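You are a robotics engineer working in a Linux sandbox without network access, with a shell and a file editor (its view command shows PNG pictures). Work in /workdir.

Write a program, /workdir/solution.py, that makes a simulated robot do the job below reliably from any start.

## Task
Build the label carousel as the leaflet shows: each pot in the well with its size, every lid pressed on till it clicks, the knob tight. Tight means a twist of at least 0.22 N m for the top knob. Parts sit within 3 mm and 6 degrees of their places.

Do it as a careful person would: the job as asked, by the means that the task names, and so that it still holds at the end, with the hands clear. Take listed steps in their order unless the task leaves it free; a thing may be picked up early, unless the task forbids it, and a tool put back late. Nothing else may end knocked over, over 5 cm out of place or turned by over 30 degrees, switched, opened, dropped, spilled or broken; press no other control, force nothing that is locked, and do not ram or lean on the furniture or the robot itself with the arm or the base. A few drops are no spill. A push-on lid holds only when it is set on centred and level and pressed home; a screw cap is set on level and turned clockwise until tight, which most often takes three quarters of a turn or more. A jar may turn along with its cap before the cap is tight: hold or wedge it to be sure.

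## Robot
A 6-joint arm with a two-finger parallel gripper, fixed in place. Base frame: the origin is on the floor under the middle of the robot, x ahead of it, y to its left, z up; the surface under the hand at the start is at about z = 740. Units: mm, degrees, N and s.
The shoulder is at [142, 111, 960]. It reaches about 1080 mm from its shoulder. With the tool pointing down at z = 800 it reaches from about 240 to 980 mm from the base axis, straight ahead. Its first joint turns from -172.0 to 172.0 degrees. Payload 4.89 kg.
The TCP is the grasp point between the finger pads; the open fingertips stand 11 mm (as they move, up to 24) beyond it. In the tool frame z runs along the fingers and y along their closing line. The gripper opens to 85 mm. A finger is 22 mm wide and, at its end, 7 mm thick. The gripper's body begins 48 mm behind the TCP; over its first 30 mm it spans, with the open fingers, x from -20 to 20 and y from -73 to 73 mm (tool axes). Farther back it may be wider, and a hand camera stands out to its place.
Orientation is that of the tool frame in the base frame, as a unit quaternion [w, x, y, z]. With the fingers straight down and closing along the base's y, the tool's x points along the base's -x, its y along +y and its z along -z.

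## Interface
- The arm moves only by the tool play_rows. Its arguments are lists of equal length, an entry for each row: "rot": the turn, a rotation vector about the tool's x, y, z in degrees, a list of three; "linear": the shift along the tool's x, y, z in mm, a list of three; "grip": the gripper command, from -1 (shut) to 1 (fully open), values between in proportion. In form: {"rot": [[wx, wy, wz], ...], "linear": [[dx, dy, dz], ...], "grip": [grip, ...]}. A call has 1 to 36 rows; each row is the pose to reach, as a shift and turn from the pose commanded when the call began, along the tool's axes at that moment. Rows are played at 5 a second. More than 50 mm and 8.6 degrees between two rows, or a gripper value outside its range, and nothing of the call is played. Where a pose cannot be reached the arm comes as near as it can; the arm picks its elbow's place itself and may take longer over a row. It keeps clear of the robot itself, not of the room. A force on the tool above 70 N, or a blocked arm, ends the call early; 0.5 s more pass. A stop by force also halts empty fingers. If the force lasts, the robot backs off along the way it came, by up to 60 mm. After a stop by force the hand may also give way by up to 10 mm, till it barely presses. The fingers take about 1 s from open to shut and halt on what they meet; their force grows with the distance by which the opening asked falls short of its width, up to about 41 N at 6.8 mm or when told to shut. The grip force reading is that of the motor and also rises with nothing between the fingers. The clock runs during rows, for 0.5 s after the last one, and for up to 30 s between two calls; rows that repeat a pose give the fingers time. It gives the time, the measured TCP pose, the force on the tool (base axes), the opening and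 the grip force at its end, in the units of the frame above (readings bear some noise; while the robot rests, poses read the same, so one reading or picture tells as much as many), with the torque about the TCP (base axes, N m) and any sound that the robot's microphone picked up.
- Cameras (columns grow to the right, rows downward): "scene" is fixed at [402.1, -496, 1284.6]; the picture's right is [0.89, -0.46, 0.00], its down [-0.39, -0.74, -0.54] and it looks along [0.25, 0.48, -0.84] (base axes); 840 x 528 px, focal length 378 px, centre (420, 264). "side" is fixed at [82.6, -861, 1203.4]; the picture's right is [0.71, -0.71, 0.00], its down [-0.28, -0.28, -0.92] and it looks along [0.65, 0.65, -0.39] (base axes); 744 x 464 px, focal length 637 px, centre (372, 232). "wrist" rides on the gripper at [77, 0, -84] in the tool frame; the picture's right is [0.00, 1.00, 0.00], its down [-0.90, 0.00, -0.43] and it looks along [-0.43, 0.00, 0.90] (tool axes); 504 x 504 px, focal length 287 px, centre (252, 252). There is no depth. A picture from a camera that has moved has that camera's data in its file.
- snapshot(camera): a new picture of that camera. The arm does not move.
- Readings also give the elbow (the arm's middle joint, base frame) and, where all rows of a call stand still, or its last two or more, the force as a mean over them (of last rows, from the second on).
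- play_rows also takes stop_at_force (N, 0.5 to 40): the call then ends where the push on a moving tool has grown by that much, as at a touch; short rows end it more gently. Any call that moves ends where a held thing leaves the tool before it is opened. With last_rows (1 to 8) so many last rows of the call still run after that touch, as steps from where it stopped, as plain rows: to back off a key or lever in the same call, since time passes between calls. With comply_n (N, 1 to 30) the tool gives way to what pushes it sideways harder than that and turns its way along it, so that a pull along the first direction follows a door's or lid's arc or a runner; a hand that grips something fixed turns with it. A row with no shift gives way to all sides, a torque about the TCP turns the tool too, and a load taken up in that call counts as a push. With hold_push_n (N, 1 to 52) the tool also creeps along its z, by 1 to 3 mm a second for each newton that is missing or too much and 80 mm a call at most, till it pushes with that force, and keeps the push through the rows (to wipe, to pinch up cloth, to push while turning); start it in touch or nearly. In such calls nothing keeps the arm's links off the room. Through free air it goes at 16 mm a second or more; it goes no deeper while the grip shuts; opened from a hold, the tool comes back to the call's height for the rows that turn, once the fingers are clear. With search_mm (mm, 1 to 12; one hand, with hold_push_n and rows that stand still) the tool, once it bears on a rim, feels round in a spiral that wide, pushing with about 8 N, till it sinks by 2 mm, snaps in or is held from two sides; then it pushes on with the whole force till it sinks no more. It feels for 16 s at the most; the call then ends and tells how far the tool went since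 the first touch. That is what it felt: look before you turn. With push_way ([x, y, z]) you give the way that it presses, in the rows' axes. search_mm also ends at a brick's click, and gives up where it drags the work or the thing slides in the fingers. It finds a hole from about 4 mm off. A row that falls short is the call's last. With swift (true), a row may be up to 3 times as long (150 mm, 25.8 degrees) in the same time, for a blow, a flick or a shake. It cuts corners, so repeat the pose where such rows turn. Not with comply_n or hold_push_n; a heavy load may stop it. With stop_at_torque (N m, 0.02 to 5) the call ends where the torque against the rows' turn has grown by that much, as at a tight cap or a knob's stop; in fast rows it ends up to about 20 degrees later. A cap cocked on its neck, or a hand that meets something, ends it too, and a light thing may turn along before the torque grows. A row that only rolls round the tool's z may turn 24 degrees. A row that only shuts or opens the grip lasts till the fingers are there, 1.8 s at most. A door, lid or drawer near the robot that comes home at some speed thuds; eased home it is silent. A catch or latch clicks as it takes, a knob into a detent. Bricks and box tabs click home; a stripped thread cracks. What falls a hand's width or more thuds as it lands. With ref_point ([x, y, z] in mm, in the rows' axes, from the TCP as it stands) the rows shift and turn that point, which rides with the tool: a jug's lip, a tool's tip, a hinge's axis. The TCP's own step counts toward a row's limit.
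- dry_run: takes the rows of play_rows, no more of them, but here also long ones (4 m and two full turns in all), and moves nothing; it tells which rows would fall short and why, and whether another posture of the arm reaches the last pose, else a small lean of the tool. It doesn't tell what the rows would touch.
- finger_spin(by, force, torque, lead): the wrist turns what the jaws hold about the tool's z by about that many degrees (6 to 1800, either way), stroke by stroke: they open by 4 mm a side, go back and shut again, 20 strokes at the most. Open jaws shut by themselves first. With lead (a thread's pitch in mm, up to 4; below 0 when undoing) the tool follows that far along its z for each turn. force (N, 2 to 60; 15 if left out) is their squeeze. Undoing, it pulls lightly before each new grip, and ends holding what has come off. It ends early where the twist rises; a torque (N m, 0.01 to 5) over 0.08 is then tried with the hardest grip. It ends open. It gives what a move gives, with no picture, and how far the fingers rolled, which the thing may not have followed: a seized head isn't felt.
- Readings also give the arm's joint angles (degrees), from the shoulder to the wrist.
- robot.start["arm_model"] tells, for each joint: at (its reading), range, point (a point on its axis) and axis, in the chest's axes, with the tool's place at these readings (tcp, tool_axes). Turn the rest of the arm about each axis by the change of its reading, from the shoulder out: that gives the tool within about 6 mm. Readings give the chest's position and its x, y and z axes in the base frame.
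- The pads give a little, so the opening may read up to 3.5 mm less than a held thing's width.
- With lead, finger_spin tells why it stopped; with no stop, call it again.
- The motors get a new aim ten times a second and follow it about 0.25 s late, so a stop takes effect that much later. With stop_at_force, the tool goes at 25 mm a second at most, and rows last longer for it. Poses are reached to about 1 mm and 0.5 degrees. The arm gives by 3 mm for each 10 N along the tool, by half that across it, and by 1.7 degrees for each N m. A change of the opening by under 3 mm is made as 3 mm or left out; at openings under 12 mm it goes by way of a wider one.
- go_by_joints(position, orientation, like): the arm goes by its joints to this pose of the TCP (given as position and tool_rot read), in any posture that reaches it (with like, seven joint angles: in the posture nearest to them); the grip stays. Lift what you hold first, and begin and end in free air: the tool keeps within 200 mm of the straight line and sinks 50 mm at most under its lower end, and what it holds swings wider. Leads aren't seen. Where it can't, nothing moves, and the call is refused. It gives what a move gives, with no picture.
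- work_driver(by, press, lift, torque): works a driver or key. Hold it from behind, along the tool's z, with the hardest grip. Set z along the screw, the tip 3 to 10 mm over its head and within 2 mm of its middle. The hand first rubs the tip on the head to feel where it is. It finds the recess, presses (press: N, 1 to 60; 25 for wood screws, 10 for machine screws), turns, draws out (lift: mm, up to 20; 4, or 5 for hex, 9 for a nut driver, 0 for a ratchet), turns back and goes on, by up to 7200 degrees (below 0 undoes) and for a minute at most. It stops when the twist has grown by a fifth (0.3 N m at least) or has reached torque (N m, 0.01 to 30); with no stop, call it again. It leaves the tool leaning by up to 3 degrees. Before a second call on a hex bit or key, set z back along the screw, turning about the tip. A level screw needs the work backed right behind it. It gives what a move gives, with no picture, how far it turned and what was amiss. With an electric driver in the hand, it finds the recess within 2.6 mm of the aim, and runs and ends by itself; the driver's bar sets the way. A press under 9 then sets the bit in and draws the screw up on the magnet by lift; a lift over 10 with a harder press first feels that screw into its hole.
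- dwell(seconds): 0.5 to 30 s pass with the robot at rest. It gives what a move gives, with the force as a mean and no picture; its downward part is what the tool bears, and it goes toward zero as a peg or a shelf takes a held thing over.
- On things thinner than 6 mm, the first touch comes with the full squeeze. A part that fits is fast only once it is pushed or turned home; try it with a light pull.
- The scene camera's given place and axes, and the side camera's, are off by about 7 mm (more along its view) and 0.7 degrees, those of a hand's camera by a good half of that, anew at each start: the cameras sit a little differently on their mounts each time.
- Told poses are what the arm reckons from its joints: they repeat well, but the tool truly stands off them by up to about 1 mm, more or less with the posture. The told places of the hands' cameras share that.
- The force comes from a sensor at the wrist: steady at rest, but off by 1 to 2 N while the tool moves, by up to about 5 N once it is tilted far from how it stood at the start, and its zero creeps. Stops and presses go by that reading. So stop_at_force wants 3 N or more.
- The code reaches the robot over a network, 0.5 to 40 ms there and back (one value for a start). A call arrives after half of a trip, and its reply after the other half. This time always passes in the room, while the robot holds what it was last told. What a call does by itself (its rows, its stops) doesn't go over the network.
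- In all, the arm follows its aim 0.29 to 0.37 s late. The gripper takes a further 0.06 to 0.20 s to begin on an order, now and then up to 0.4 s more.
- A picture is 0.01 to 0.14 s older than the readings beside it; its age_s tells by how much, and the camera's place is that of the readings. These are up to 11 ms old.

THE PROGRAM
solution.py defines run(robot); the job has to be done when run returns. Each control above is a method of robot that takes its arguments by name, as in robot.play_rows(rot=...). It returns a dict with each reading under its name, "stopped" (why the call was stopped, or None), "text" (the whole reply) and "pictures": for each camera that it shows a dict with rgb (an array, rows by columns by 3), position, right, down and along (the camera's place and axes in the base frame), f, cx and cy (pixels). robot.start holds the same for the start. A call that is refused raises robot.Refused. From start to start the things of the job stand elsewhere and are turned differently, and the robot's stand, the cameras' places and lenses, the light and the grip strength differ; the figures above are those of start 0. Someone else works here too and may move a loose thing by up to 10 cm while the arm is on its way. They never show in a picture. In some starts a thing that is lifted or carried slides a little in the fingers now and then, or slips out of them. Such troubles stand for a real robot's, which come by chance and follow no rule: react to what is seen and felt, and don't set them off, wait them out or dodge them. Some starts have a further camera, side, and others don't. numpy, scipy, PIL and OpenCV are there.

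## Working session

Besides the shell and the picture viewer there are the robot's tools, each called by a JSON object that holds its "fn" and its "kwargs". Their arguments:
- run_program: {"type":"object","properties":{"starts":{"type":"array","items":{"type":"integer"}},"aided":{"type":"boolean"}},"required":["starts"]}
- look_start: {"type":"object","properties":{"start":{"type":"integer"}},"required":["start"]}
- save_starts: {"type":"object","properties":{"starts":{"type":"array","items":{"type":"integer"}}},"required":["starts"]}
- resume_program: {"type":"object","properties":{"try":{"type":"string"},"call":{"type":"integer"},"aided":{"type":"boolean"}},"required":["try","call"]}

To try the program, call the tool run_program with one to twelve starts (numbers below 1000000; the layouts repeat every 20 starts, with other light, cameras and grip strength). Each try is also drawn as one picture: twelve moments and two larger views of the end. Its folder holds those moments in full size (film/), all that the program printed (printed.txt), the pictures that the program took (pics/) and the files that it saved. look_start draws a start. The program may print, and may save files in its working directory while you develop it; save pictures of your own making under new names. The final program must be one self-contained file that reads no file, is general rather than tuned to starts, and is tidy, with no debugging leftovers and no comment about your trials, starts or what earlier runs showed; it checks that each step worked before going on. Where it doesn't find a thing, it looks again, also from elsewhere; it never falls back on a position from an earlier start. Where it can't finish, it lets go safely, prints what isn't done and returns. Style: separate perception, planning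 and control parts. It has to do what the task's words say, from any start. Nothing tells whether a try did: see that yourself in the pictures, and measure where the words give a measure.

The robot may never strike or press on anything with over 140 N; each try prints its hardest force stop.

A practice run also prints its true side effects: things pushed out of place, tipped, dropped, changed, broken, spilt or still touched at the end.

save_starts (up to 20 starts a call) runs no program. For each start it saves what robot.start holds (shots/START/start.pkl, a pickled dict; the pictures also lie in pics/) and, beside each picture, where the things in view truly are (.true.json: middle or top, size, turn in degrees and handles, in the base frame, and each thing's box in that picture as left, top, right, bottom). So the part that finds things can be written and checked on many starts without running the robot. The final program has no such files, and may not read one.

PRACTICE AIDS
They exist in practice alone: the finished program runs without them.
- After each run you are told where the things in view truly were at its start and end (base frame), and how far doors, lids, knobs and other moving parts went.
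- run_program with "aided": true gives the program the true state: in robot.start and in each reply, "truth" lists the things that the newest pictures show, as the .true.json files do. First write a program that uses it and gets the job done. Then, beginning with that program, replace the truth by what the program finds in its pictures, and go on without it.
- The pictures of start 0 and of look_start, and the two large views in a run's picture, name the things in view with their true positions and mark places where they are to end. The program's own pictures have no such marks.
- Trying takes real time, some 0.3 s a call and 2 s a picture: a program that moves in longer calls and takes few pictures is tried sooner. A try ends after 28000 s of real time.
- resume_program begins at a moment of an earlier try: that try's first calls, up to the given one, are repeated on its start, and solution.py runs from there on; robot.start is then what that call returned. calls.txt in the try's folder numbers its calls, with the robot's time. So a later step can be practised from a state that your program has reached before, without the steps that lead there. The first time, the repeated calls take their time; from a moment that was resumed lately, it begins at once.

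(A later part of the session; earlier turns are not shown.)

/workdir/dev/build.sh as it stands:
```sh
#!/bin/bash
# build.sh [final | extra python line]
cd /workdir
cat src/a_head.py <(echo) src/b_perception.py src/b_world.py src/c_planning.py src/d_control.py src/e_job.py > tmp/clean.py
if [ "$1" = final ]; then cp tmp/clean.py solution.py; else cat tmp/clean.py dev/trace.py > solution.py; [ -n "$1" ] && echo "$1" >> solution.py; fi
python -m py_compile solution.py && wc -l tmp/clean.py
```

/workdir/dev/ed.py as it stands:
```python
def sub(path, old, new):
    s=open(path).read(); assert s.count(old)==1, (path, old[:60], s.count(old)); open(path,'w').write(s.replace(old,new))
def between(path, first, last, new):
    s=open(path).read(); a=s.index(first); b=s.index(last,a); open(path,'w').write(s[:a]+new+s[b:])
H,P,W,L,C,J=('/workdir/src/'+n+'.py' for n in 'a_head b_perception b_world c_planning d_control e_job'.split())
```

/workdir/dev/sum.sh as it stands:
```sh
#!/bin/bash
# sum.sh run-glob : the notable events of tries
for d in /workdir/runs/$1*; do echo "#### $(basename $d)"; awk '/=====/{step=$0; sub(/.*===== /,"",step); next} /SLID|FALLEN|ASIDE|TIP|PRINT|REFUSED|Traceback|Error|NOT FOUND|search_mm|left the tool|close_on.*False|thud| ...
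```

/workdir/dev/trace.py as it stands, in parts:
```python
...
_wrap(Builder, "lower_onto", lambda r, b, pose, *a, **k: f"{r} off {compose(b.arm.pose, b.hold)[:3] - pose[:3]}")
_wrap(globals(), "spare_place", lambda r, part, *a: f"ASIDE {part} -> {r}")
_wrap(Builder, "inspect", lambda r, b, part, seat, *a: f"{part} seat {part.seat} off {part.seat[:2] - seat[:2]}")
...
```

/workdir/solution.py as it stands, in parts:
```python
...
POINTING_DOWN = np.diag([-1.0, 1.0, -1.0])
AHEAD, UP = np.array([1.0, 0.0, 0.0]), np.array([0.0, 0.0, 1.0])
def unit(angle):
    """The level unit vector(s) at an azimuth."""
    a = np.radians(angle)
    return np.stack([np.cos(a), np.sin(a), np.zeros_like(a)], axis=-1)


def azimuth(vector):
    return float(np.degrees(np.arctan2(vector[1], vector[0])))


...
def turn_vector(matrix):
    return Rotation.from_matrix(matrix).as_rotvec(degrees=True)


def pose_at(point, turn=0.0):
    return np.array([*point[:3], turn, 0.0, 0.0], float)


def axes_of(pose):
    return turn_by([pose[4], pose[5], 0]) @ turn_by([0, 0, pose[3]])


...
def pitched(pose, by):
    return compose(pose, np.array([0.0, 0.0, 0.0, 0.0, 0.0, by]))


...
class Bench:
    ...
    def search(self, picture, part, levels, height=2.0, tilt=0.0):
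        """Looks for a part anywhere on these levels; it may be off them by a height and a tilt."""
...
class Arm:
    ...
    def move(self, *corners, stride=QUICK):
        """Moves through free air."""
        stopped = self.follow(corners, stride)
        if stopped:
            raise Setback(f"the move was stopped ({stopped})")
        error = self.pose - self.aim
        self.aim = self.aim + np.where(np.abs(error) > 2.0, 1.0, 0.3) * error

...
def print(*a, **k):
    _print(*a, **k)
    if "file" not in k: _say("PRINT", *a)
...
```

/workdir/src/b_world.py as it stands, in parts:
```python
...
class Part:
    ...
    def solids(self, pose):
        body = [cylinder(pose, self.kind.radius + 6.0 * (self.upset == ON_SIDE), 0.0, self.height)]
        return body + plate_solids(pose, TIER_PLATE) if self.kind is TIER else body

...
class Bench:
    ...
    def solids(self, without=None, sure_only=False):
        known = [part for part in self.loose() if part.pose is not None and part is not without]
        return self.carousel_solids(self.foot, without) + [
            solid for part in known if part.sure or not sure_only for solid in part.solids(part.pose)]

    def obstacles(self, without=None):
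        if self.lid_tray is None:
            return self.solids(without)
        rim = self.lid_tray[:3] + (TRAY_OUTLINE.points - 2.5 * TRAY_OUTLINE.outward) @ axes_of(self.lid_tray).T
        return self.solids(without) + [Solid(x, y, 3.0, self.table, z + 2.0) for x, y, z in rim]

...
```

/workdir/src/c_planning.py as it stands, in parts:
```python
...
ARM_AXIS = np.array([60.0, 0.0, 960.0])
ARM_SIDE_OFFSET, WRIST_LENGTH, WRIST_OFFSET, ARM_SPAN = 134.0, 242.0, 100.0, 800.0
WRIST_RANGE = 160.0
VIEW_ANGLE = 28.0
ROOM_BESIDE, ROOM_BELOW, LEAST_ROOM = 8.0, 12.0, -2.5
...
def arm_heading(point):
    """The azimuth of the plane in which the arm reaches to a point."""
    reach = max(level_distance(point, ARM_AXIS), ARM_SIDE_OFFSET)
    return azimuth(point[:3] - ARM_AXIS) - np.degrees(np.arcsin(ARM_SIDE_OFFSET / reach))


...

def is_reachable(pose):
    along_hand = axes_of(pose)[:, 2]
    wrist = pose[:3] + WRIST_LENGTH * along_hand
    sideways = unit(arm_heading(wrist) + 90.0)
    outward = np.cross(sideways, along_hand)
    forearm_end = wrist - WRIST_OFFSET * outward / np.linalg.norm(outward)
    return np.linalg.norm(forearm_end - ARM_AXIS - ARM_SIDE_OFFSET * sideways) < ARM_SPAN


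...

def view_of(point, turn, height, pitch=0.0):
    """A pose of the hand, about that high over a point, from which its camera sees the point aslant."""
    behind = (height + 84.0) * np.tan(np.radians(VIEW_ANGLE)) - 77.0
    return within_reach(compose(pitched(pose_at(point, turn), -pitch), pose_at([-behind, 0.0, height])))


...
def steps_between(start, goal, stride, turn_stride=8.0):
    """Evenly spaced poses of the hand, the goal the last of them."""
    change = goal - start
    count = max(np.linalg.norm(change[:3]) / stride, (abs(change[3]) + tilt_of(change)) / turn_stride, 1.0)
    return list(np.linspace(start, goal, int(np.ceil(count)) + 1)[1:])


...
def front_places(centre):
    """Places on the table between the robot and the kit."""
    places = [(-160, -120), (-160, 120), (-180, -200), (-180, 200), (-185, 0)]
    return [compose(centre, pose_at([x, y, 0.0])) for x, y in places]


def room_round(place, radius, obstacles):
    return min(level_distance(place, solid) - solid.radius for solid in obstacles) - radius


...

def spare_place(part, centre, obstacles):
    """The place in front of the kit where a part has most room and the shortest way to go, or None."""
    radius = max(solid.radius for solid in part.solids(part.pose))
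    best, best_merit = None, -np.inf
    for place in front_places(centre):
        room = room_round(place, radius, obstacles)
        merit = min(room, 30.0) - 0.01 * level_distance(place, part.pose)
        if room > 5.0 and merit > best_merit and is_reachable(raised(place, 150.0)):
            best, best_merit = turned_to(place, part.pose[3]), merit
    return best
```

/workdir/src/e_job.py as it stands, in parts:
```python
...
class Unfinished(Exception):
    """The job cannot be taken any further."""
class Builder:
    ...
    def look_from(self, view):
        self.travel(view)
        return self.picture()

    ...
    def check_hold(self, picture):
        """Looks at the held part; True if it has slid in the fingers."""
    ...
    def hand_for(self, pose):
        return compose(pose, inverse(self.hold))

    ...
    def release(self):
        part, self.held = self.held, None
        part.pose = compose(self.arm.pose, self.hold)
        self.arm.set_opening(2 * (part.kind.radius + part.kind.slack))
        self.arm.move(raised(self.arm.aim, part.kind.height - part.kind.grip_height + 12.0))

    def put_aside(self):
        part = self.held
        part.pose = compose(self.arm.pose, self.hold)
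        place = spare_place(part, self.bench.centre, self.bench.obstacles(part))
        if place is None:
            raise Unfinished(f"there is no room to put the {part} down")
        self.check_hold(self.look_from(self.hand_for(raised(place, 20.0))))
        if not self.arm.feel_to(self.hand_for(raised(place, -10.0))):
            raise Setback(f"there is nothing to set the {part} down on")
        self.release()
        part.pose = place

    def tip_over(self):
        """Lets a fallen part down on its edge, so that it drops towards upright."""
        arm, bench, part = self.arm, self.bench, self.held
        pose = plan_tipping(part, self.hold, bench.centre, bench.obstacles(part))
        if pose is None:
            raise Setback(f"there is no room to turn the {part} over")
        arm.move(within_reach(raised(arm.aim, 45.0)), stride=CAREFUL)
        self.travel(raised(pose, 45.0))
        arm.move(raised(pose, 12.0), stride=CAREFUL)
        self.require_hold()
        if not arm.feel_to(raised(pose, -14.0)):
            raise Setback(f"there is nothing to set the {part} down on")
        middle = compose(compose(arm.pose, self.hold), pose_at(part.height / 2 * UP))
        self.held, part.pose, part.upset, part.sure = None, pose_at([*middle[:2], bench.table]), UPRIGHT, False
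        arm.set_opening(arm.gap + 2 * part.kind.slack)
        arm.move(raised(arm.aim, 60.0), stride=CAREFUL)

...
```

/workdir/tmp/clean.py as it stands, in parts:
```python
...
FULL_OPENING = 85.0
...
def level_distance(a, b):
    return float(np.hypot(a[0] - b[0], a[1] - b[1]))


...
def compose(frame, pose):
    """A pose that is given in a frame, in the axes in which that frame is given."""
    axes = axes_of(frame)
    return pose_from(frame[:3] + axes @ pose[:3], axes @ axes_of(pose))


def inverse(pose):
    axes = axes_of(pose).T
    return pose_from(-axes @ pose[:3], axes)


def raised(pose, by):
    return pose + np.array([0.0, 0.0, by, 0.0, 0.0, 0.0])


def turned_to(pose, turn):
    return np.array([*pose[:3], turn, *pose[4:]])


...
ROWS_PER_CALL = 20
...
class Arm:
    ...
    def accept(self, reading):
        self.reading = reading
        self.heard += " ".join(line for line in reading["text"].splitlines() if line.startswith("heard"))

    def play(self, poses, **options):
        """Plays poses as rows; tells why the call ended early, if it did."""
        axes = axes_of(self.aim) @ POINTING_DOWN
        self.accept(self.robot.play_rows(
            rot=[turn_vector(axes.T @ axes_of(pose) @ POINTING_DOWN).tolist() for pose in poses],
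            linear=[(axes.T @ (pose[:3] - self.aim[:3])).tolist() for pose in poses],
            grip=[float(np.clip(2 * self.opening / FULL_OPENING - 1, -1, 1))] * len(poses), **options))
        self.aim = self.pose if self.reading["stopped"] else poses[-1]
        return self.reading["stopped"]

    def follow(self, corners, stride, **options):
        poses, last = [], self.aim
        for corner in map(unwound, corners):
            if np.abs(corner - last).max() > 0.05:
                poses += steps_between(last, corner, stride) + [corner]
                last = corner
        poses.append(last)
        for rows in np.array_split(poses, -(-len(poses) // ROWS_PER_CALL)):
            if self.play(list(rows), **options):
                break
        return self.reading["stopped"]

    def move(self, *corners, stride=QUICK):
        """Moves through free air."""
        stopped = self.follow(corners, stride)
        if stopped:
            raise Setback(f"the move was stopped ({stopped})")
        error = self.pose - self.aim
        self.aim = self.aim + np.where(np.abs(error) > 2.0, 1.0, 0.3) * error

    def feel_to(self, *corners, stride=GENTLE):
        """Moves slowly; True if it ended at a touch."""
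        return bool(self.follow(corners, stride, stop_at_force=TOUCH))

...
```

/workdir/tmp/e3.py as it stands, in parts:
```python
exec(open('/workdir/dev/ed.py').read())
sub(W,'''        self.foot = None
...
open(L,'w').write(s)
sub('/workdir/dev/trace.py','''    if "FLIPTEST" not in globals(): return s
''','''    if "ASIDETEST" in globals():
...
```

```bash
cd /workdir; dev/sum.sh 027 200 | grep -v find_plate; grep -n "lean pot" runs/027_start37/log.txt | head -2; awk '/===== lean pot/{f=1} f' runs/027_start37/log.txt | head -48 | cut -c1-220; head -4 runs/027_start37/log.txt
```

```text
#### 027_start35
lean pot: [ 33   54.7] spare_place ASIDE blue pot -> [483.6  63.7 740.   -1.3   0.    0. ] (0.0s)
lean collar: [ 72  112.0] spare_place ASIDE collar -> [ 495.6 -256.7  740.    -1.1    0.     0. ] (0.0s)
lean knob: [ 93  141.7] spare_place ASIDE knob -> [501.6 -16.7 740.   -1.2   0.    0. ] (0.0s)
lean tier: [114  171.6] spare_place ASIDE tier -> [ 473.6 -136.1  740.    -0.3    0.     0. ] (0.0s)
knob: [190  451.6] PRINT The carousel is built.
0.2 
clock 452.9 calls 191 cpu 19
#### 027_start37
finding the foot: [ 16   26.9] PRINT finding the foot: the pictures of the foot do not agree
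lean pot: [ 49   79.9] spare_place ASIDE blue pot -> [137.7 296.9 740.   93.7   0.    0. ] (0.0s)
lean pot: [ 55   87.7] PRINT lean pot: there is nothing to set the blue pot down on
lean pot: [ 55   87.7] spare_place ASIDE blue pot -> [137.7 296.9 740.   93.7   0.    0. ] (0.0s)
lean pot: [ 60   93.8] PRINT lean pot: there is nothing to set the blue pot down on
lean pot: [ 60   93.8] spare_place ASIDE blue pot -> [137.7 296.9 740.   93.7   0.    0. ] (0.0s)
lean pot: [ 65   99.0] PRINT lean pot: there is nothing to set the blue pot down on
lean pot: [ 65   99.0] spare_place ASIDE blue pot -> [137.7 296.9 740.   93.7   0.    0. ] (0.0s)
lean pot: [ 70  103.5] PRINT lean pot: there is nothing to set the blue pot down on
lean pot: [ 70  103.5] spare_place ASIDE blue pot -> [137.7 296.9 740.   93.7   0.    0. ] (0.0s)
lean pot: [ 75  107.6] PRINT lean pot: there is nothing to set the blue pot down on
lean pot: [ 75  107.6] spare_place ASIDE blue pot -> [137.7 296.9 740.   93.7   0.    0. ] (0.0s)
lean pot: [ 80  111.7] PRINT lean pot: there is nothing to set the blue pot down on
lean pot: [ 80  111.7] spare_place ASIDE blue pot -> [137.7 296.9 740.   93.7   0.    0. ] (0.0s)
lean pot: [ 85  115.7] PRINT lean pot: there is nothing to set the blue pot down on
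lean pot: [ 85  115.7] PRINT Stopped: 7 attempts failed. Not done: lean pot, blue pot, lean collar, lean knob, lean tier, upper tier, collar, knob.
lean pot: [ 85  115.7] spare_place ASIDE blue pot -> [137.7 296.9 740.   93.7   0.    0. ] (0.0s)
lean pot: [ 90  119.8] PRINT The hand could not withdraw: there is nothing to set the blue pot down on.

clock 119.8 calls 90 cpu 14
#### 027_start5049
lean pot: [ 29   49.2] spare_place ASIDE blue pot -> [ 404.3 -175.3  740.     3.3    0.     0. ] (0.0s)
lean collar: [ 68  107.4] spare_place ASIDE collar -> [ 440.9 -493.8  740.     3.2    0.     0. ] (0.0s)
lean knob: [ 89  138.0] spare_place ASIDE knob -> [ 428.4 -254.2  740.     3.     0.     0. ] (0.0s)
lean knob: [ 92  143.8] check_hold SLID hold [-10.   -0.9 -26.3   0.    0.1  14.2] (0.0s)
lean tier: [111  170.8] spare_place ASIDE tier -> [ 409.7 -375.3  740.     5.8    0.     0. ] (0.0s)
lean tier: [114  179.6] check_hold SLID hold [-14.   -1.2 -40.8  -0.2   0.1  22.2] (0.0s)
knob: [183  441.7] PRINT The carousel is built.
0.4 
clock 443.0 calls 184 cpu 15
#### 027_start7051
lean collar: [ 65  109.7] spare_place ASIDE collar -> [ 461.7 -286.3  740.     0.5    0.     0. ] (0.0s)
lean knob: [ 88  142.4] spare_place ASIDE knob -> [462.4 -46.3 740.    0.3   0.    0. ] (0.0s)
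lean tier: [109  174.9] spare_place ASIDE tier -> [ 437.1 -166.2  740.    -3.4    0.     0. ] (0.0s)
lean tier: [112  183.4] check_hold SLID hold [-14.9  -0.5 -42.   -3.4   0.1  24.1] (0.0s)
knob: [181  459.2] PRINT The carousel is built.
-0.2 
clock 460.6 calls 182 cpu 20
95:[ 42   70.7] ===== lean pot
119:[ 55   87.7] PRINT lean pot: there is nothing to set the blue pot down on
[ 42   70.7] ===== lean pot
[ 43   73.0]   play n7  [  7.8 563.1 891.9  93.7  -0.1   0.1] F [-0.75, 0.86, 0.83] Tz 0.03 gap 85.2 0.1
[ 44   73.0]   snap wrist
[ 44   73.0] update unsure:  (0.1s)
[ 44   73.0] plan_grasp blue pot at [  4.8 609.2 742.4   0.    0.    0. ] -> [  5.  605.9 782.6  93.7  24.    1.5] open 60.0 room 16.5 (0.1s)
[ 45   75.1]   play n6  [  4.4 606.3 816.8  93.4  23.9   1.1] F [0.75, -0.41, 0.37] Tz 0.04 gap 60.4 0.0
[ 46   75.1]   snap wrist
[ 46   75.1] fit <measure> pics[44, 46] [  4.8 608.2 745.5   0.    0.8   0.1] d[-0.  -0.9  3.   0.   0.8  0.1] s0.90 (0.0s)
[ 46   75.1] fit <measure> pics[44, 46] [  4.7 609.1 743.6   0.    0.    0. ] d[-0.   0.9  0.   0.   0.   0. ] s0.91 (0.0s)
[ 46   75.1] fit <measure> pics[46] [  4.7 609.3 743.6   0.    0.    0. ] d[-0.   0.2  0.   0.   0.   0. ] s0.91 (0.0s)
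[ 47   78.0]   play n11 {'stop_at_force': 4.0} [  4.8 606.3 783.7  93.4  23.9   1.1] F [0.39, -0.55, -0.72] Tz 0.02 gap 60.4 0.1
[ 48   79.9]   play n1  [  4.9 606.2 783.8  93.7  24.    1.7] F [0.49, -0.38, 0.13] Tz 0.03 gap 46.0 16.8
[ 49   79.9]   snap wrist
[ 49   79.9] fit <close_on> pics[49] [  5.1 609.7 743.6   0.    0.    0. ] d[0.4 0.4 0.  0.  0.  0. ] s0.98 (0.0s)
[ 49   79.9] fit <pose_in_hand> pics[49] [-13.5  -0.5 -36.1  -0.   -0.1  23.2] d[-0.6 -0.   2.1  0.   0.  -0.8] s1.00 (0.0s)
[ 49   79.9] close_on blue pot True hold [-12.8  -0.5 -38.3  -0.   -0.1  24. ] (0.0s)
[ 49   79.9] spare_place ASIDE blue pot -> [137.7 296.9 740.   93.7   0.    0. ] (0.0s)
[ 50   83.0]   play n12  [ 80.1 427.5 838.7  93.7  24.    1.7] F [0.0, -0.7, -0.5] Tz -0.01 gap 46.0 17.0
[ 51   84.5]   play n11  [110.9 354.  838.3  93.7  23.9   1.7] F [0.8, -0.1, -0.8] Tz 0.04 gap 46.0 16.5 out of reach, approached as far as the arm can: row 4 (row 4: the arm would meet the robot's body; short by 18.0 mm
[ 52   84.5]   snap wrist
[ 52   84.5] fit <pose_in_hand> pics[52] [-13.7  -0.5 -36.2  -0.   -0.1  23.5] d[-0.2 -0.  -0.   0.  -0.1  0.3] s1.00 (0.0s)
[ 53   85.6]   play n16 {'stop_at_force': 4.0} [111.  354.1 838.4  93.7  23.9   1.7] F [0.6, 0.0, -1.3] Tz 0.03 gap 46.0 16.7 out of reach, approached as far as the arm can: row 2 (row 2: the arm would meet the robot's b
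[ 54   86.7]   play n15 {'stop_at_force': 4.0} [111.  354.1 838.4  93.7  23.9   1.7] F [0.4, -0.3, -0.9] Tz 0.01 gap 46.0 16.3 out of reach, approached as far as the arm can: row 2 (row 2: the arm would meet the robot's 
[ 55   87.7]   play n15 {'stop_at_force': 4.0} [111.  354.1 838.4  93.7  23.9   1.7] F [0.9, -0.4, -0.8] Tz 0.03 gap 46.0 16.6 out of reach, approached as far as the arm can: row 2 (row 2: the arm would meet the robot's 
[ 55   87.7] PRINT lean pot: there is nothing to set the blue pot down on
[ 55   87.7] spare_place ASIDE blue pot -> [137.7 296.9 740.   93.7   0.    0. ] (0.0s)
[ 56   89.2]   play n4  [111.1 354.2 868.2  93.7  23.9   1.5] F [0.56, -1.01, -1.62] Tz 0.0 gap 46.0 16.7
[ 57   89.2]   snap wrist
[ 57   89.2] fit <pose_in_hand> pics[57] [-13.9  -0.6 -35.2  -0.   -0.1  22.9] d[-0.4 -0.1  0.9  0.  -0.  -0.3] s1.00 (0.0s)
[ 58   91.7]   play n19 {'stop_at_force': 4.0} [114.2 345.5 855.   93.7  23.9   1.7] F [0.7, -0.5, -0.3] Tz 0.03 gap 46.0 16.8 out of reach, approached as far as the arm can: row 9 (row 9: the arm would meet the robot's 
[ 59   92.7]   play n19 {'stop_at_force': 4.0} [114.2 345.5 855.   93.7  23.9   1.7] F [0.9, -0.7, -0.4] Tz 0.03 gap 46.0 16.6 out of reach, approached as far as the arm can: row 2 (row 2: the arm would meet the robot's 
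[ 60   93.8]   play n18 {'stop_at_force': 4.0} [114.2 345.5 855.   93.7  23.9   1.7] F [0.8, -0.6, -0.3] Tz 0.03 gap 46.0 16.7 out of reach, approached as far as the arm can: row 2 (row 2: the arm would meet the robot's 
[ 60   93.8] PRINT lean pot: there is nothing to set the blue pot down on
[ 60   93.8] spare_place ASIDE blue pot -> [137.7 296.9 740.   93.7   0.    0. ] (0.0s)
[ 61   94.8]   play n4  [114.5 345.7 871.2  93.7  23.9   1.7] F [1.3, -0.5, -0.7] Tz 0.05 gap 46.0 16.6 out of reach, approached as far as the arm can: row 2 (row 2: the arm would meet the robot's body; short by 13.0 mm 
[ 62   94.8]   snap wrist
[ 62   94.8] fit <pose_in_hand> pics[62] [-14.   -0.6 -34.9  -0.   -0.1  22.8] d[-0.5 -0.1  1.2  0.  -0.  -0.4] s1.00 (0.0s)
[ 63   96.9]   play n19 {'stop_at_force': 4.0} [116.8 341.  862.4  93.7  23.9   1.7] F [0.4, -0.9, -1.4] Tz 0.02 gap 46.0 16.9 out of reach, approached as far as the arm can: row 7 (row 7: the arm would meet the robot's 
[ 64   98.0]   play n18 {'stop_at_force': 4.0} [116.8 341.  862.4  93.7  23.9   1.7] F [0.6, -1.1, -1.6] Tz 0.03 gap 46.0 16.4 out of reach, approached as far as the arm can: row 2 (row 2: the arm would meet the robot's 
[ 65   99.0]   play n18 {'stop_at_force': 4.0} [116.8 341.  862.4  93.7  23.9   1.7] F [0.5, -0.8, -1.3] Tz 0.03 gap 46.0 17.0 out of reach, approached as far as the arm can: row 2 (row 2: the arm would meet the robot's 
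[ 65   99.0] PRINT lean pot: there is nothing to set the blue pot down on
[ 65   99.0] spare_place ASIDE blue pot -> [137.7 296.9 740.   93.7   0.    0. ] (0.0s)
[ 66   99.9]   play n4  [116.7 341.1 867.7  93.7  24.    1.6] F [0.9, -0.6, -1.1] Tz 0.03 gap 46.0 16.5 out of reach, approached as far as the arm can: row 1 (row 1: the arm would meet the robot's body; short by 9.0 mm a
[ 67   99.9]   snap wrist
[ 67   99.9] fit <pose_in_hand> pics[67] [-13.9  -0.6 -35.1  -0.   -0.1  22.9] d[-0.4 -0.1  1.   0.  -0.1 -0.3] s1.00 (0.0s)
[ 68  101.4]   play n18 {'stop_at_force': 4.0} [117.5 338.9 864.4  93.7  23.9   1.7] F [0.5, -1.0, -0.7] Tz 0.02 gap 46.0 16.9 out of reach, approached as far as the arm can: row 4 (row 4: the arm would meet the robot's 
[ 69  102.5]   play n18 {'stop_at_force': 4.0} [117.5 338.9 864.4  93.7  23.9   1.7] F [0.8, -0.9, -0.9] Tz 0.03 gap 46.0 16.8 out of reach, approached as far as the arm can: row 2 (row 2: the arm would meet the robot's 
[ 70  103.5]   play n17 {'stop_at_force': 4.0} [117.5 338.9 864.4  93.7  23.9   1.7] F [0.5, -0.6, -0.6] Tz 0.02 gap 46.0 16.7 out of reach, approached as far as the arm can: row 2 (row 2: the arm would meet the robot's 
[  0    0.0] ===== finding the foot
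[  1    0.0]   snap scene
[  1    0.0] fit <find_plate> pics[''] [325.8 489.3 740.5  93.6   0.    0. ] d[ 0.5  2.4  0.5 -1.4  0.   0. ] s1.00 (0.0s)
[  2    4.6]   play n14  [332.9 383.6 999.5  93.6   0.1   0.2] F [0.3, 0.08, 0.45] Tz 0.0 gap 85.2 0.1
```

```bash
cd /workdir; grep -c "out of reach" runs/01[4-9]*/log.txt runs/02*/log.txt | grep -v ":0"; grep -h "out of reach" runs/01[4-9]*/log.txt runs/02[0-6]*/log.txt | cut -c1-260 | head -30; grep -h "out of reach" runs/027_start37/log.txt | head -1 | cut -c100-400; cat runs/027_start37/calls.txt | sed -n 50,54p | cut -c1-400
```

```text
runs/017_start37/log.txt:1
runs/018_start27/log.txt:6
runs/025_start3047/log.txt:1
runs/027_start37/log.txt:32
[ 25   46.0]   play n7  [ 37.3 373.2 970.2  93.4   0.2   0. ] F [-0.3, -0.3, 1.0] Tz 0.01 gap 85.2 0.1 out of reach, approached as far as the arm can: row 5 (row 5: the arm would meet the robot's body; short by 24.0 mm and 0.0 degrees)
[ 92  166.5]   play n7  [ 45.  371.  969.8  94.5  -0.1   0.1] F [0.0, 0.2, -0.5] Tz 0.0 gap 84.8 0.2 out of reach, approached as far as the arm can: row 5 (row 5: the arm would meet the robot's body; short by 8.0 mm and 0.0 degrees)
[136  276.2]   play n16  [ 58.5 365.1 969.6  94.6  -0.    0.2] F [0.4, 0.5, -0.9] Tz 0.01 gap 84.8 0.0 out of reach, approached as far as the arm can: row 14 (row 14: the arm would meet the robot's body; short by 14.0 mm and 0.0 degrees)
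[167  363.4]   play n16  [ 56.5 366.1 970.4  94.6  -0.3  -0.2] F [0.7, 0.3, -0.8] Tz 0.01 gap 84.8 0.1 out of reach, approached as far as the arm can: row 14 (row 14: the arm would meet the robot's body; short by 11.0 mm and 0.0 degrees)
[198  448.6]   play n16  [ 56.7 365.6 969.1  94.5   0.   -0.3] F [0.0, 0.2, -0.7] Tz 0.0 gap 84.8 0.0 out of reach, approached as far as the arm can: row 14 (row 14: the arm would meet the robot's body; short by 11.0 mm and 0.0 degrees)
[229  533.2]   play n16  [ 53.3 366.7 970.1  94.1  -0.1   0.1] F [0.0, 0.4, -0.9] Tz 0.01 gap 84.8 0.0 out of reach, approached as far as the arm can: row 14 (row 14: the arm would meet the robot's body; short by 9.0 mm and 0.0 degrees)
[260  619.5]   play n16  [ 56.1 364.4 968.7  94.5   0.1  -0.2] F [0.0, 0.3, -1.2] Tz 0.0 gap 84.8 0.1 out of reach, approached as far as the arm can: row 14 (row 14: the arm would meet the robot's body; short by 11.0 mm and 0.0 degrees)
[ 25   46.7]   play n7  [ 44.4 370.2 970.1  94.5   0.1   0.2] F [-0.8, 0.4, 0.1] Tz 0.0 gap 85.2 0.0 out of reach, approached as far as the arm can: row 5 (row 5: the arm would meet the robot's body; short by 9.0 mm and 0.0 degrees)
.0 out of reach, approached as far as the arm can: row 5 (row 5: the arm would meet the robot's body; short by 24.0 mm and 0.0 degrees)
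50 83.0 s play_rows
51 84.5 s play_rows
52 84.5 s snapshot
53 85.6 s play_rows
54 86.7 s play_rows
```

```bash
cd /workdir; dev/build.sh final; cat >> solution.py <<'EOF'

import re
def run(robot):
    arm = Arm(robot)
    out = open("map.txt", "w")
    def rows(poses):
        axes = axes_of(arm.aim) @ POINTING_DOWN
        return dict(rot=[turn_vector(axes.T @ axes_of(p) @ POINTING_DOWN).tolist() for p in poses], linear=[(axes.T @ (p[:3] - arm.aim[:3])).tolist() for p in poses], grip=[1.0] * len(poses))
    first = True
    for az in range(-60, 125, 20):
        arm.move(*[pose_at(560 * unit(a) + 1000 * UP, a) for a in np.linspace(azimuth(arm.aim), az, 4)[1:]])
        for z in (780, 870, 970):
            line = []
            for turn, lean in ((0, 0), (45, 0), (-45, 0), (90, 0), (-90, 0), (0, 24), (0, -24)):
                radii = np.arange(560, 150, -15)
                poses = [pitched(pose_at(r * unit(az) + z * UP, az + turn), -lean) for r in radii]
                r = robot.dry_run(**rows(poses))
                if first: print(r.keys() if isinstance(r, dict) else r, r["text"]); first = False
                m = re.search(r"row (\d+)", r["text"])
                line.append(f"{radii[int(m.group(1)) - 1] if m else 0:4d}" + ("b" if "body" in r["text"] else "s" if "itself" in r["text"] else "?"))
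            print(az, z, *line, file=out, flush=True)
EOF
```

```text
1567 tmp/clean.py
```

{"fn": "run_program", "kwargs": {"starts": [37]}}

```text
start 37: the program ran to its end; ended at 34 s after 221 calls; force stops 0; side effects: none; picture: runs/028_start37/film.png
truly, at the start (base frame, mm): carousel foot middle [330.0, 487.0, 804.0], turned 3.0 degrees; upper tier middle [329.0, 719.0, 762.0], turned -1.0 degrees; label pot middle [87.0, 529.0, 762.0], turned -18.0 degrees; label pot middle [170.0, 450.0, 762.0], turned 15.0 degrees; label pot middle [4.0, 608.0, 762.0], turned 1.0 degrees; label pot middle [6.0, 448.0, 762.0], turned -17.0 degrees; label pot middle [86.0, 609.0, 762.0], turned -3.0 degrees; label pot middle [88.0, 449.0, 762.0], turned 16.0 degrees; label pot middle [169.0, 530.0, 762.0], turned -15.0 degrees; label pot middle [5.0, 528.0, 762.0], turned 23.0 degrees; collar middle [493.0, 475.0, 748.0], turned 0.0 degrees; pot lid middle [575.0, 475.0, 749.0], turned -90.0 degrees; pot lid middle [657.0, 475.0, 749.0], turned -90.0 degrees; pot lid middle [493.0, 555.0, 749.0], turned -90.0 degrees; pot lid middle [575.0, 555.0, 749.0], turned -90.0 degrees; pot lid middle [657.0, 555.0, 749.0], turned -90.0 degrees
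truly, at the end (base frame, mm): carousel foot middle [330.0, 487.0, 804.0], turned 3.0 degrees; upper tier middle [329.0, 719.0, 762.0], turned -1.0 degrees; label pot middle [87.0, 529.0, 762.0], turned -18.0 degrees; label pot middle [170.0, 450.0, 762.0], turned 15.0 degrees; label pot middle [4.0, 608.0, 762.0], turned 1.0 degrees; label pot middle [6.0, 448.0, 762.0], turned -17.0 degrees; label pot middle [86.0, 609.0, 762.0], turned -3.0 degrees; label pot middle [88.0, 449.0, 762.0], turned 16.0 degrees; label pot middle [169.0, 530.0, 762.0], turned -15.0 degrees; label pot middle [5.0, 528.0, 762.0], turned 23.0 degrees; collar middle [493.0, 475.0, 748.0], turned 0.0 degrees; pot lid middle [575.0, 475.0, 749.0], turned -90.0 degrees; pot lid middle [657.0, 475.0, 749.0], turned -90.0 degrees; pot lid middle [493.0, 555.0, 749.0], turned -90.0 degrees; pot lid middle [575.0, 555.0, 749.0], turned -90.0 degrees; pot lid middle [657.0, 555.0, 749.0], turned -90.0 degrees
dict_keys(['stopped', 'text', 'would fall short', 'pictures']) would fall short: row 19, 20, 21, 22, 23, 24, 25, 26, 27, 28 (row 19: the arm would meet the robot's body; short by 6.0 mm and 0.0 degrees; no clear posture reaches the last pose from here)
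```

```bash
cd /workdir; cat runs/028_start37/map.txt
```

```text
-60 780  290b  305b  290b  305b  305b  395b  260b
-60 870  215b  215b  245b  215b  215b  365b  155b
-60 970  200b  215b  185b  185b  185b  275b    0?
-40 780  305b  305b  305b  305b  305b  410b  260b
-40 870  230b  245b  260b  230b  230b  380b  170b
-40 970  230b  230b  200b  200b  200b  290b  170b
-20 780  320b  320b  320b  320b  320b  425b  215b
-20 870  245b  260b  275b  245b  245b  395b  185b
-20 970  230b  245b  215b  230b  230b  305b  185b
0 780  320b  320b  320b  320b  320b  425b  215b
0 870  245b  260b  275b  245b  245b  395b  185b
0 970  230b  245b  215b  230b  230b  305b  200b
20 780  320b  320b  320b  320b  320b  425b  215b
20 870  260b  260b  275b  245b  245b  395b  185b
20 970  230b  245b  215b  230b  230b  305b  200b
40 780  305b  305b  305b  305b  305b  410b  200b
40 870  245b  245b  260b  230b  230b  380b  170b
40 970  215b  230b  200b  230b  230b  290b  185b
60 780  290b  290b  290b  290b  290b  395b  185b
60 870  320b  320b  320b  320b  320b  365b  215b
60 970  380b  380b  380b  380b  380b  440b  275b
80 780  260b  260b  260b  260b  260b  365b  155b
80 870  305b  305b  305b  305b  305b  335b  215b
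80 970  365b  365b  365b  365b  365b  425b  260b
100 780  245b  245b  245b  245b  245b  350b    0?
100 870  305b  305b  305b  305b  305b  335b  215b
100 970  380b  380b  380b  380b  380b  440b  275b
120 780  230b  230b  230b  230b  230b  335b  170b
120 870  335b  335b  335b  335b  335b  350b  245b
120 970  410b  410b  410b  410b  410b  470b  320b
```

```bash
cd /workdir; cat > tmp/e4.py <<'EOF'
exec(open('/workdir/dev/ed.py').read())
between(L,'def is_reachable(','def view_of(','''def wrist_of(pose):
    return pose[:3] + WRIST_LENGTH * axes_of(pose)[:, 2]


def is_too_far(pose):
    wrist = wrist_of(pose)
    sideways = unit(arm_heading(wrist) + 90.0)
    outward = np.cross(sideways, axes_of(pose)[:, 2])
    forearm_end = wrist - WRIST_OFFSET * outward / np.linalg.norm(outward)
    return np.linalg.norm(forearm_end - ARM_AXIS - ARM_SIDE_OFFSET * sideways) > ARM_SPAN


def is_reachable(pose):
    return np.hypot(*wrist_of(pose)[:2]) > BODY_CLEARANCE and not is_too_far(pose)


def within_reach(pose):
    """The pose, drawn towards the robot as far as the arm needs."""
    pose = pose.copy()
    for _ in range(200):
        if not is_too_far(pose):
            break
        pose[:3] -= 2.0 * unit(azimuth(pose[:3] - ARM_AXIS))
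    return pose


''')
sub(L,'''WRIST_RANGE = 160.0
''','''BODY_CLEARANCE = 335.0  # of the wrist from the base axis
WRIST_RANGE = 160.0
''')
s=open(L).read(); s=s[:s.index('def spare_place(')]+'''def spare_places(part, hold, centre, obstacles):
    """Places in front of the kit where a held part can be put down, the roomiest and nearest first."""
    radius = max(solid.radius for solid in part.solids(part.pose))
    places = [turned_to(place, part.pose[3]) for place in front_places(centre) if room_round(place, radius, obstacles) > 5.0]
    places.sort(key=lambda place: 0.01 * level_distance(place, part.pose) - min(room_round(place, radius, obstacles), 30.0))
    return [place for place in places if is_reachable(compose(raised(place, 100.0), inverse(hold)))]
'''; open(L,'w').write(s)
between(J,'    def put_aside(','    def tip_over(','''    def put_aside(self):
        part = self.held
        part.pose = compose(self.arm.pose, self.hold)
        for place in spare_places(part, self.hold, self.bench.centre, self.bench.obstacles(part)):
            self.check_hold(self.look_from(self.hand_for(raised(place, 20.0))))
            if level_distance(part.pose, place) < 10.0 and self.arm.feel_to(self.hand_for(raised(place, -10.0))):
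                self.release()
                part.pose = place
                return
        raise Unfinished(f"there is no room to put the {part} down")

''')
between(C,'    def play(','    def move(','''    def play(self, poses, **options):
        """Plays poses as rows; True unless the call was stopped or a row fell short."""
        axes = axes_of(self.aim) @ POINTING_DOWN
        self.accept(self.robot.play_rows(
            rot=[turn_vector(axes.T @ axes_of(pose) @ POINTING_DOWN).tolist() for pose in poses],
            linear=[(axes.T @ (pose[:3] - self.aim[:3])).tolist() for pose in poses],
            grip=[float(np.clip(2 * self.opening / FULL_OPENING - 1, -1, 1))] * len(poses), **options))
        complete = not self.reading["stopped"] and "out of reach" not in self.reading["text"]
        self.aim = poses[-1] if complete else self.pose
        return complete

    def follow(self, corners, stride, **options):
        """Goes in straight lines as far as the arm can; tells why it was stopped, if it was."""
        poses, last = [], self.aim
        for corner in map(unwound, corners):
            if np.abs(corner - last).max() > 0.05:
                poses += steps_between(last, corner, stride) + [corner]
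                last = corner
        poses.append(last)
        for rows in np.array_split(poses, -(-len(poses) // ROWS_PER_CALL)):
            if not self.play(list(rows), **options):
                break
        return self.reading["stopped"]

''')
sub('/workdir/dev/trace.py','"spare_place", lambda r, part, *a: f"ASIDE {part} -> {r}"','"spare_places", lambda r, part, *a: f"ASIDE {part} -> {[p[:2] for p in r]}"')
EOF
python tmp/e4.py; grep -n "self.play(\|arm.play(" src/*; dev/build.sh 'ASIDETEST=24.0'; awk '/===== lean pot/{f=1} f' runs/027_start7051/log.txt | head -24 | cut -c1-200
```

```text
src/d_control.py:68:            if not self.play(list(rows), **options):
src/d_control.py:90:            self.play([raised(self.aim, -2.5)] * 2)
src/d_control.py:92:                self.play([raised(self.aim, 2.3)])
src/d_control.py:98:        self.play([self.aim])
src/d_control.py:103:        self.play([self.aim] * rows, hold_push_n=force, **options)
src/d_control.py:105:        self.play([raised(pressed, max(self.lift - unloaded, 0.0) / STIFFNESS)] * 2)
src/d_control.py:111:        self.play(steps_between(self.aim, turned_to(self.aim, self.aim[3] - by), CAREFUL, 20.0), hold_push_n=4)
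1572 tmp/clean.py
[ 28   50.4] ===== lean pot
[ 29   54.0]   play n12  [687.8 147.  891.5  -0.1  -0.   -0.1] F [0.43, 0.44, 0.21] Tz -0.01 gap 85.2 0.0
[ 30   54.0]   snap wrist
[ 30   54.0] update unsure: teal pot,purple pot (0.6s)
[ 30   54.0] plan_grasp blue pot at [735.  146.5 742.2   0.    0.    0. ] -> [731.7 146.5 782.4   0.4   0.2 -24. ] open 60.0 room 17.0 (0.1s)
[ 31   56.7]   play n6  [731.8 145.7 816.4   0.1   0.1 -23.8] F [0.93, -0.36, 0.74] Tz 0.06 gap 60.4 0.1
[ 32   56.7]   snap wrist
[ 32   56.7] fit <measure> pics[30, 32] [735.8 146.6 741.7   0.    0.3  -1.1] d[ 0.9  0.1 -0.5  0.   0.3 -1.1] s0.45 (0.0s)
[ 32   56.7] fit <measure> pics[30, 32] [734.3 146.5 743.7   0.    0.    0. ] d[-1.5 -0.1  0.   0.   0.   0. ] s0.43 (0.0s)
[ 32   56.7] fit <measure> pics[32] [734.3 146.5 743.7   0.    0.    0. ] d[0. 0. 0. 0. 0. 0.] s0.00 (0.0s)
[ 33   60.1]   play n13  [698.6 211.  942.1 -60.3   0.1   0.1] F [-0.04, 0.09, -0.11] Tz -0.02 gap 60.4 0.0
[ 34   60.1]   snap wrist
[ 34   60.1] search blue pot upset 0.0 [746.7 118.1 742.7   0.    0.    0. ] s0.88 levels 1 (0.3s)
[ 34   60.1] update unsure: teal pot (0.6s)
[ 34   60.1] plan_grasp blue pot at [746.7 118.1 742.7   0.    0.    0. ] -> [746.7 118.1 780.2  37.9   0.    0. ] open 60.0 room 8.2 (0.1s)
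[ 35   64.5]   play n15  [747.5 118.  814.   37.9  -0.1   0.2] F [0.15, 0.33, 0.16] Tz 0.0 gap 60.4 0.2
[ 36   64.5]   snap wrist
[ 36   64.5] fit <measure> pics[34, 36] [746.7 118.5 743.6   0.   -0.   -1. ] d[ 0.   0.5  1.   0.  -0.  -1. ] s0.85 (0.0s)
[ 36   64.5] fit <measure> pics[34, 36] [746.1 118.6 743.7   0.    0.    0. ] d[-0.6  0.   0.   0.   0.   0. ] s0.83 (0.0s)
[ 36   64.5] fit <measure> pics[36] [746.1 118.6 743.7   0.    0.    0. ] d[-0.1  0.   0.   0.   0.   0. ] s0.80 (0.0s)
[ 37   67.5]   play n11 {'stop_at_force': 4.0} [746.3 118.5 781.2  37.9  -0.1   0.2] F [0.2, 0.07, 0.38] Tz 0.01 gap 60.4 0.0
[ 38   69.5]   play n1  [746.4 118.4 781.4  37.9  -0.3  -0.2] F [0.25, 0.05, 0.46] Tz 0.01 gap 45.6 23.8
[ 39   69.5]   snap wrist
[ 39   69.5] fit <close_on> pics[39] [746.4 118.1 743.7   0.    0.    0. ] d[ 0.3 -0.5  0.   0.   0.   0. ] s0.82 (0.0s)
```

{"fn": "run_program", "kwargs": {"starts": [37,27,34,38]}}

```text
start 37: the program ran to its end; ended at 179 s after 115 calls; force stops 0; side effects: carousel tier is still touched; picture: runs/029_start37/film.png
truly, at the start (base frame, mm): carousel foot middle [330.0, 487.0, 804.0], turned 3.0 degrees; upper tier middle [329.0, 719.0, 762.0], turned -1.0 degrees; label pot middle [87.0, 529.0, 762.0], turned -18.0 degrees; label pot middle [170.0, 450.0, 762.0], turned 15.0 degrees; label pot middle [4.0, 608.0, 762.0], turned 1.0 degrees; label pot middle [6.0, 448.0, 762.0], turned -17.0 degrees; label pot middle [86.0, 609.0, 762.0], turned -3.0 degrees; label pot middle [88.0, 449.0, 762.0], turned 16.0 degrees; label pot middle [169.0, 530.0, 762.0], turned -15.0 degrees; label pot middle [5.0, 528.0, 762.0], turned 23.0 degrees; collar middle [493.0, 475.0, 748.0], turned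 0.0 degrees; pot lid middle [575.0, 475.0, 749.0], turned -90.0 degrees; pot lid middle [657.0, 475.0, 749.0], turned -90.0 degrees; pot lid middle [493.0, 555.0, 749.0], turned -90.0 degrees; pot lid middle [575.0, 555.0, 749.0], turned -90.0 degrees; pot lid middle [657.0, 555.0, 749.0], turned -90.0 degrees
truly, at the end (base frame, mm): carousel foot middle [330.0, 487.0, 804.0], turned 3.0 degrees; upper tier middle [329.0, 719.0, 762.0], turned -1.0 degrees; label pot middle [87.0, 529.0, 762.0], turned -18.0 degrees; label pot middle [170.0, 450.0, 762.0], turned 15.0 degrees; label pot middle [367.0, 529.0, 772.0], turned 0.0 degrees; label pot middle [6.0, 448.0, 762.0], turned -17.0 degrees; label pot middle [86.0, 609.0, 762.0], turned -3.0 degrees; label pot middle [88.0, 449.0, 762.0], turned 16.0 degrees; label pot middle [169.0, 530.0, 762.0], turned -15.0 degrees; label pot middle [5.0, 528.0, 762.0], turned 23.0 degrees; collar middle [456.0, 337.0, 744.0], turned 0.0 degrees; pot lid middle [575.0, 475.0, 749.0], turned -90.0 degrees; pot lid middle [657.0, 475.0, 749.0], turned -90.0 degrees; pot lid middle [493.0, 555.0, 749.0], turned -90.0 degrees; pot lid middle [575.0, 555.0, 749.0], turned -90.0 degrees; pot lid middle [657.0, 555.0, 749.0], turned -90.0 degrees
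Stopped: there is no room to put the tier down. Not done: lean tier, upper tier, collar, knob.
The hand could not withdraw: there is no room to put the tier down.
clock 179.4 calls 115 cpu 18

start 27: the program ran to its end; ended at 182 s after 111 calls; force stops 0; side effects: carousel tier is still touched; picture: runs/029_start27/film.png
truly, at the start (base frame, mm): carousel foot middle [335.0, 506.0, 804.0], turned 4.0 degrees; upper tier middle [334.0, 726.0, 762.0], turned -6.0 degrees; label pot middle [85.0, 555.0, 762.0], turned -19.0 degrees; label pot middle [167.0, 475.0, 762.0], turned 15.0 degrees; label pot middle [3.0, 635.0, 762.0], turned 0.0 degrees; label pot middle [3.0, 475.0, 762.0], turned -18.0 degrees; label pot middle [85.0, 635.0, 762.0], turned -4.0 degrees; label pot middle [85.0, 475.0, 762.0], turned 15.0 degrees; label pot middle [167.0, 555.0, 762.0], turned -16.0 degrees; label pot middle [3.0, 555.0, 762.0], turned 23.0 degrees; collar middle [493.0, 475.0, 748.0], turned 0.0 degrees; pot lid middle [575.0, 475.0, 749.0], turned -90.0 degrees; pot lid middle [657.0, 475.0, 749.0], turned -90.0 degrees; pot lid middle [493.0, 555.0, 749.0], turned -90.0 degrees; pot lid middle [575.0, 555.0, 749.0], turned -90.0 degrees; pot lid middle [657.0, 555.0, 749.0], turned -90.0 degrees
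truly, at the end (base frame, mm): carousel foot middle [335.0, 506.0, 804.0], turned 4.0 degrees; upper tier middle [335.0, 726.0, 762.0], turned -6.0 degrees; label pot middle [85.0, 555.0, 762.0], turned -19.0 degrees; label pot middle [167.0, 475.0, 762.0], turned 15.0 degrees; label pot middle [371.0, 548.0, 772.0], turned -1.0 degrees; label pot middle [3.0, 475.0, 762.0], turned -18.0 degrees; label pot middle [85.0, 635.0, 762.0], turned -4.0 degrees; label pot middle [85.0, 475.0, 762.0], turned 15.0 degrees; label pot middle [167.0, 555.0, 762.0], turned -16.0 degrees; label pot middle [3.0, 555.0, 762.0], turned 23.0 degrees; collar middle [473.0, 343.0, 744.0], turned -1.0 degrees; pot lid middle [575.0, 475.0, 749.0], turned -90.0 degrees; pot lid middle [657.0, 475.0, 749.0], turned -90.0 degrees; pot lid middle [493.0, 555.0, 749.0], turned -90.0 degrees; pot lid middle [575.0, 555.0, 749.0], turned -90.0 degrees; pot lid middle [657.0, 555.0, 749.0], turned -90.0 degrees
Stopped: there is no room to put the tier down. Not done: lean tier, upper tier, collar, knob.
The hand could not withdraw: there is no room to put the tier down.
clock 181.8 calls 111 cpu 17

start 34: the program ran to its end; ended at 174 s after 115 calls; force stops 0; side effects: carousel tier is still touched; picture: runs/029_start34/film.png
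truly, at the start (base frame, mm): carousel foot middle [558.0, -279.0, 804.0], turned -89.0 degrees; upper tier middle [789.0, -285.0, 762.0], turned -84.0 degrees; label pot middle [605.0, -35.0, 762.0], turned -109.0 degrees; label pot middle [525.0, -117.0, 762.0], turned -75.0 degrees; label pot middle [685.0, 47.0, 762.0], turned -90.0 degrees; label pot middle [525.0, 47.0, 762.0], turned -108.0 degrees; label pot middle [685.0, -35.0, 762.0], turned -94.0 degrees; label pot middle [525.0, -35.0, 762.0], turned -75.0 degrees; label pot middle [605.0, -117.0, 762.0], turned -106.0 degrees; label pot middle [605.0, 47.0, 762.0], turned -67.0 degrees; collar middle [525.0, -443.0, 748.0], turned -90.0 degrees; pot lid middle [525.0, -525.0, 749.0], turned 180.0 degrees; pot lid middle [525.0, -607.0, 749.0], turned 180.0 degrees; pot lid middle [605.0, -443.0, 749.0], turned 180.0 degrees; pot lid middle [605.0, -525.0, 749.0], turned 180.0 degrees; pot lid middle [605.0, -607.0, 749.0], turned 180.0 degrees
truly, at the end (base frame, mm): carousel foot middle [558.0, -279.0, 804.0], turned -89.0 degrees; upper tier middle [789.0, -286.0, 762.0], turned -84.0 degrees; label pot middle [605.0, -35.0, 762.0], turned -109.0 degrees; label pot middle [525.0, -117.0, 762.0], turned -75.0 degrees; label pot middle [598.0, -318.0, 772.0], turned -91.0 degrees; label pot middle [525.0, 47.0, 762.0], turned -108.0 degrees; label pot middle [685.0, -35.0, 762.0], turned -94.0 degrees; label pot middle [525.0, -35.0, 762.0], turned -75.0 degrees; label pot middle [605.0, -117.0, 762.0], turned -106.0 degrees; label pot middle [605.0, 47.0, 762.0], turned -67.0 degrees; collar middle [386.0, -397.0, 744.0], turned -90.0 degrees; pot lid middle [525.0, -525.0, 749.0], turned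 -180.0 degrees; pot lid middle [525.0, -607.0, 749.0], turned -180.0 degrees; pot lid middle [605.0, -443.0, 749.0], turned -180.0 degrees; pot lid middle [605.0, -525.0, 749.0], turned -180.0 degrees; pot lid middle [605.0, -607.0, 749.0], turned -180.0 degrees
Stopped: there is no room to put the tier down. Not done: lean tier, upper tier, collar, knob.
The hand could not withdraw: there is no room to put the tier down.
clock 174.0 calls 115 cpu 18

start 38: the program ran to its end; ended at 470 s after 196 calls; force stops 0; side effects: none; picture: runs/029_start38/film.png
truly, at the start (base frame, mm): carousel foot middle [608.0, -192.0, 804.0], turned -88.0 degrees; upper tier middle [827.0, -183.0, 762.0], turned -87.0 degrees; label pot middle [655.0, 65.0, 762.0], turned -109.0 degrees; label pot middle [575.0, -17.0, 762.0], turned -75.0 degrees; label pot middle [735.0, 147.0, 762.0], turned -90.0 degrees; label pot middle [575.0, 147.0, 762.0], turned -108.0 degrees; label pot middle [735.0, 65.0, 762.0], turned -94.0 degrees; label pot middle [575.0, 65.0, 762.0], turned -75.0 degrees; label pot middle [655.0, -17.0, 762.0], turned -106.0 degrees; label pot middle [655.0, 147.0, 762.0], turned -67.0 degrees; collar middle [575.0, -343.0, 748.0], turned -90.0 degrees; pot lid middle [575.0, -425.0, 749.0], turned 180.0 degrees; pot lid middle [575.0, -507.0, 749.0], turned 180.0 degrees; pot lid middle [655.0, -343.0, 749.0], turned 180.0 degrees; pot lid middle [655.0, -425.0, 749.0], turned 180.0 degrees; pot lid middle [655.0, -507.0, 749.0], turned 180.0 degrees
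truly, at the end (base frame, mm): carousel foot middle [608.0, -192.0, 804.0], turned -88.0 degrees; upper tier middle [608.0, -192.0, 828.0], turned -88.0 degrees; label pot middle [655.0, 65.0, 762.0], turned -109.0 degrees; label pot middle [575.0, -17.0, 762.0], turned -75.0 degrees; label pot middle [648.0, -230.0, 772.0], turned -90.0 degrees; label pot middle [575.0, 147.0, 762.0], turned -108.0 degrees; label pot middle [735.0, 65.0, 762.0], turned -94.0 degrees; label pot middle [575.0, 65.0, 762.0], turned -75.0 degrees; label pot middle [655.0, -17.0, 762.0], turned -106.0 degrees; label pot middle [655.0, 147.0, 762.0], turned -67.0 degrees; collar middle [608.0, -192.0, 854.0], turned -90.0 degrees; pot lid middle [575.0, -425.0, 749.0], turned -180.0 degrees; pot lid middle [575.0, -507.0, 749.0], turned -180.0 degrees; pot lid middle [655.0, -343.0, 749.0], turned -180.0 degrees; pot lid middle [655.0, -425.0, 749.0], turned -180.0 degrees; pot lid middle [655.0, -507.0, 749.0], turned -180.0 degrees
lean tier: the move was stopped (stopped in row 7: the held thing left the tool; the commanded pose is now the measured one)
The carousel is built.
clock 469.6 calls 196 cpu 20
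```

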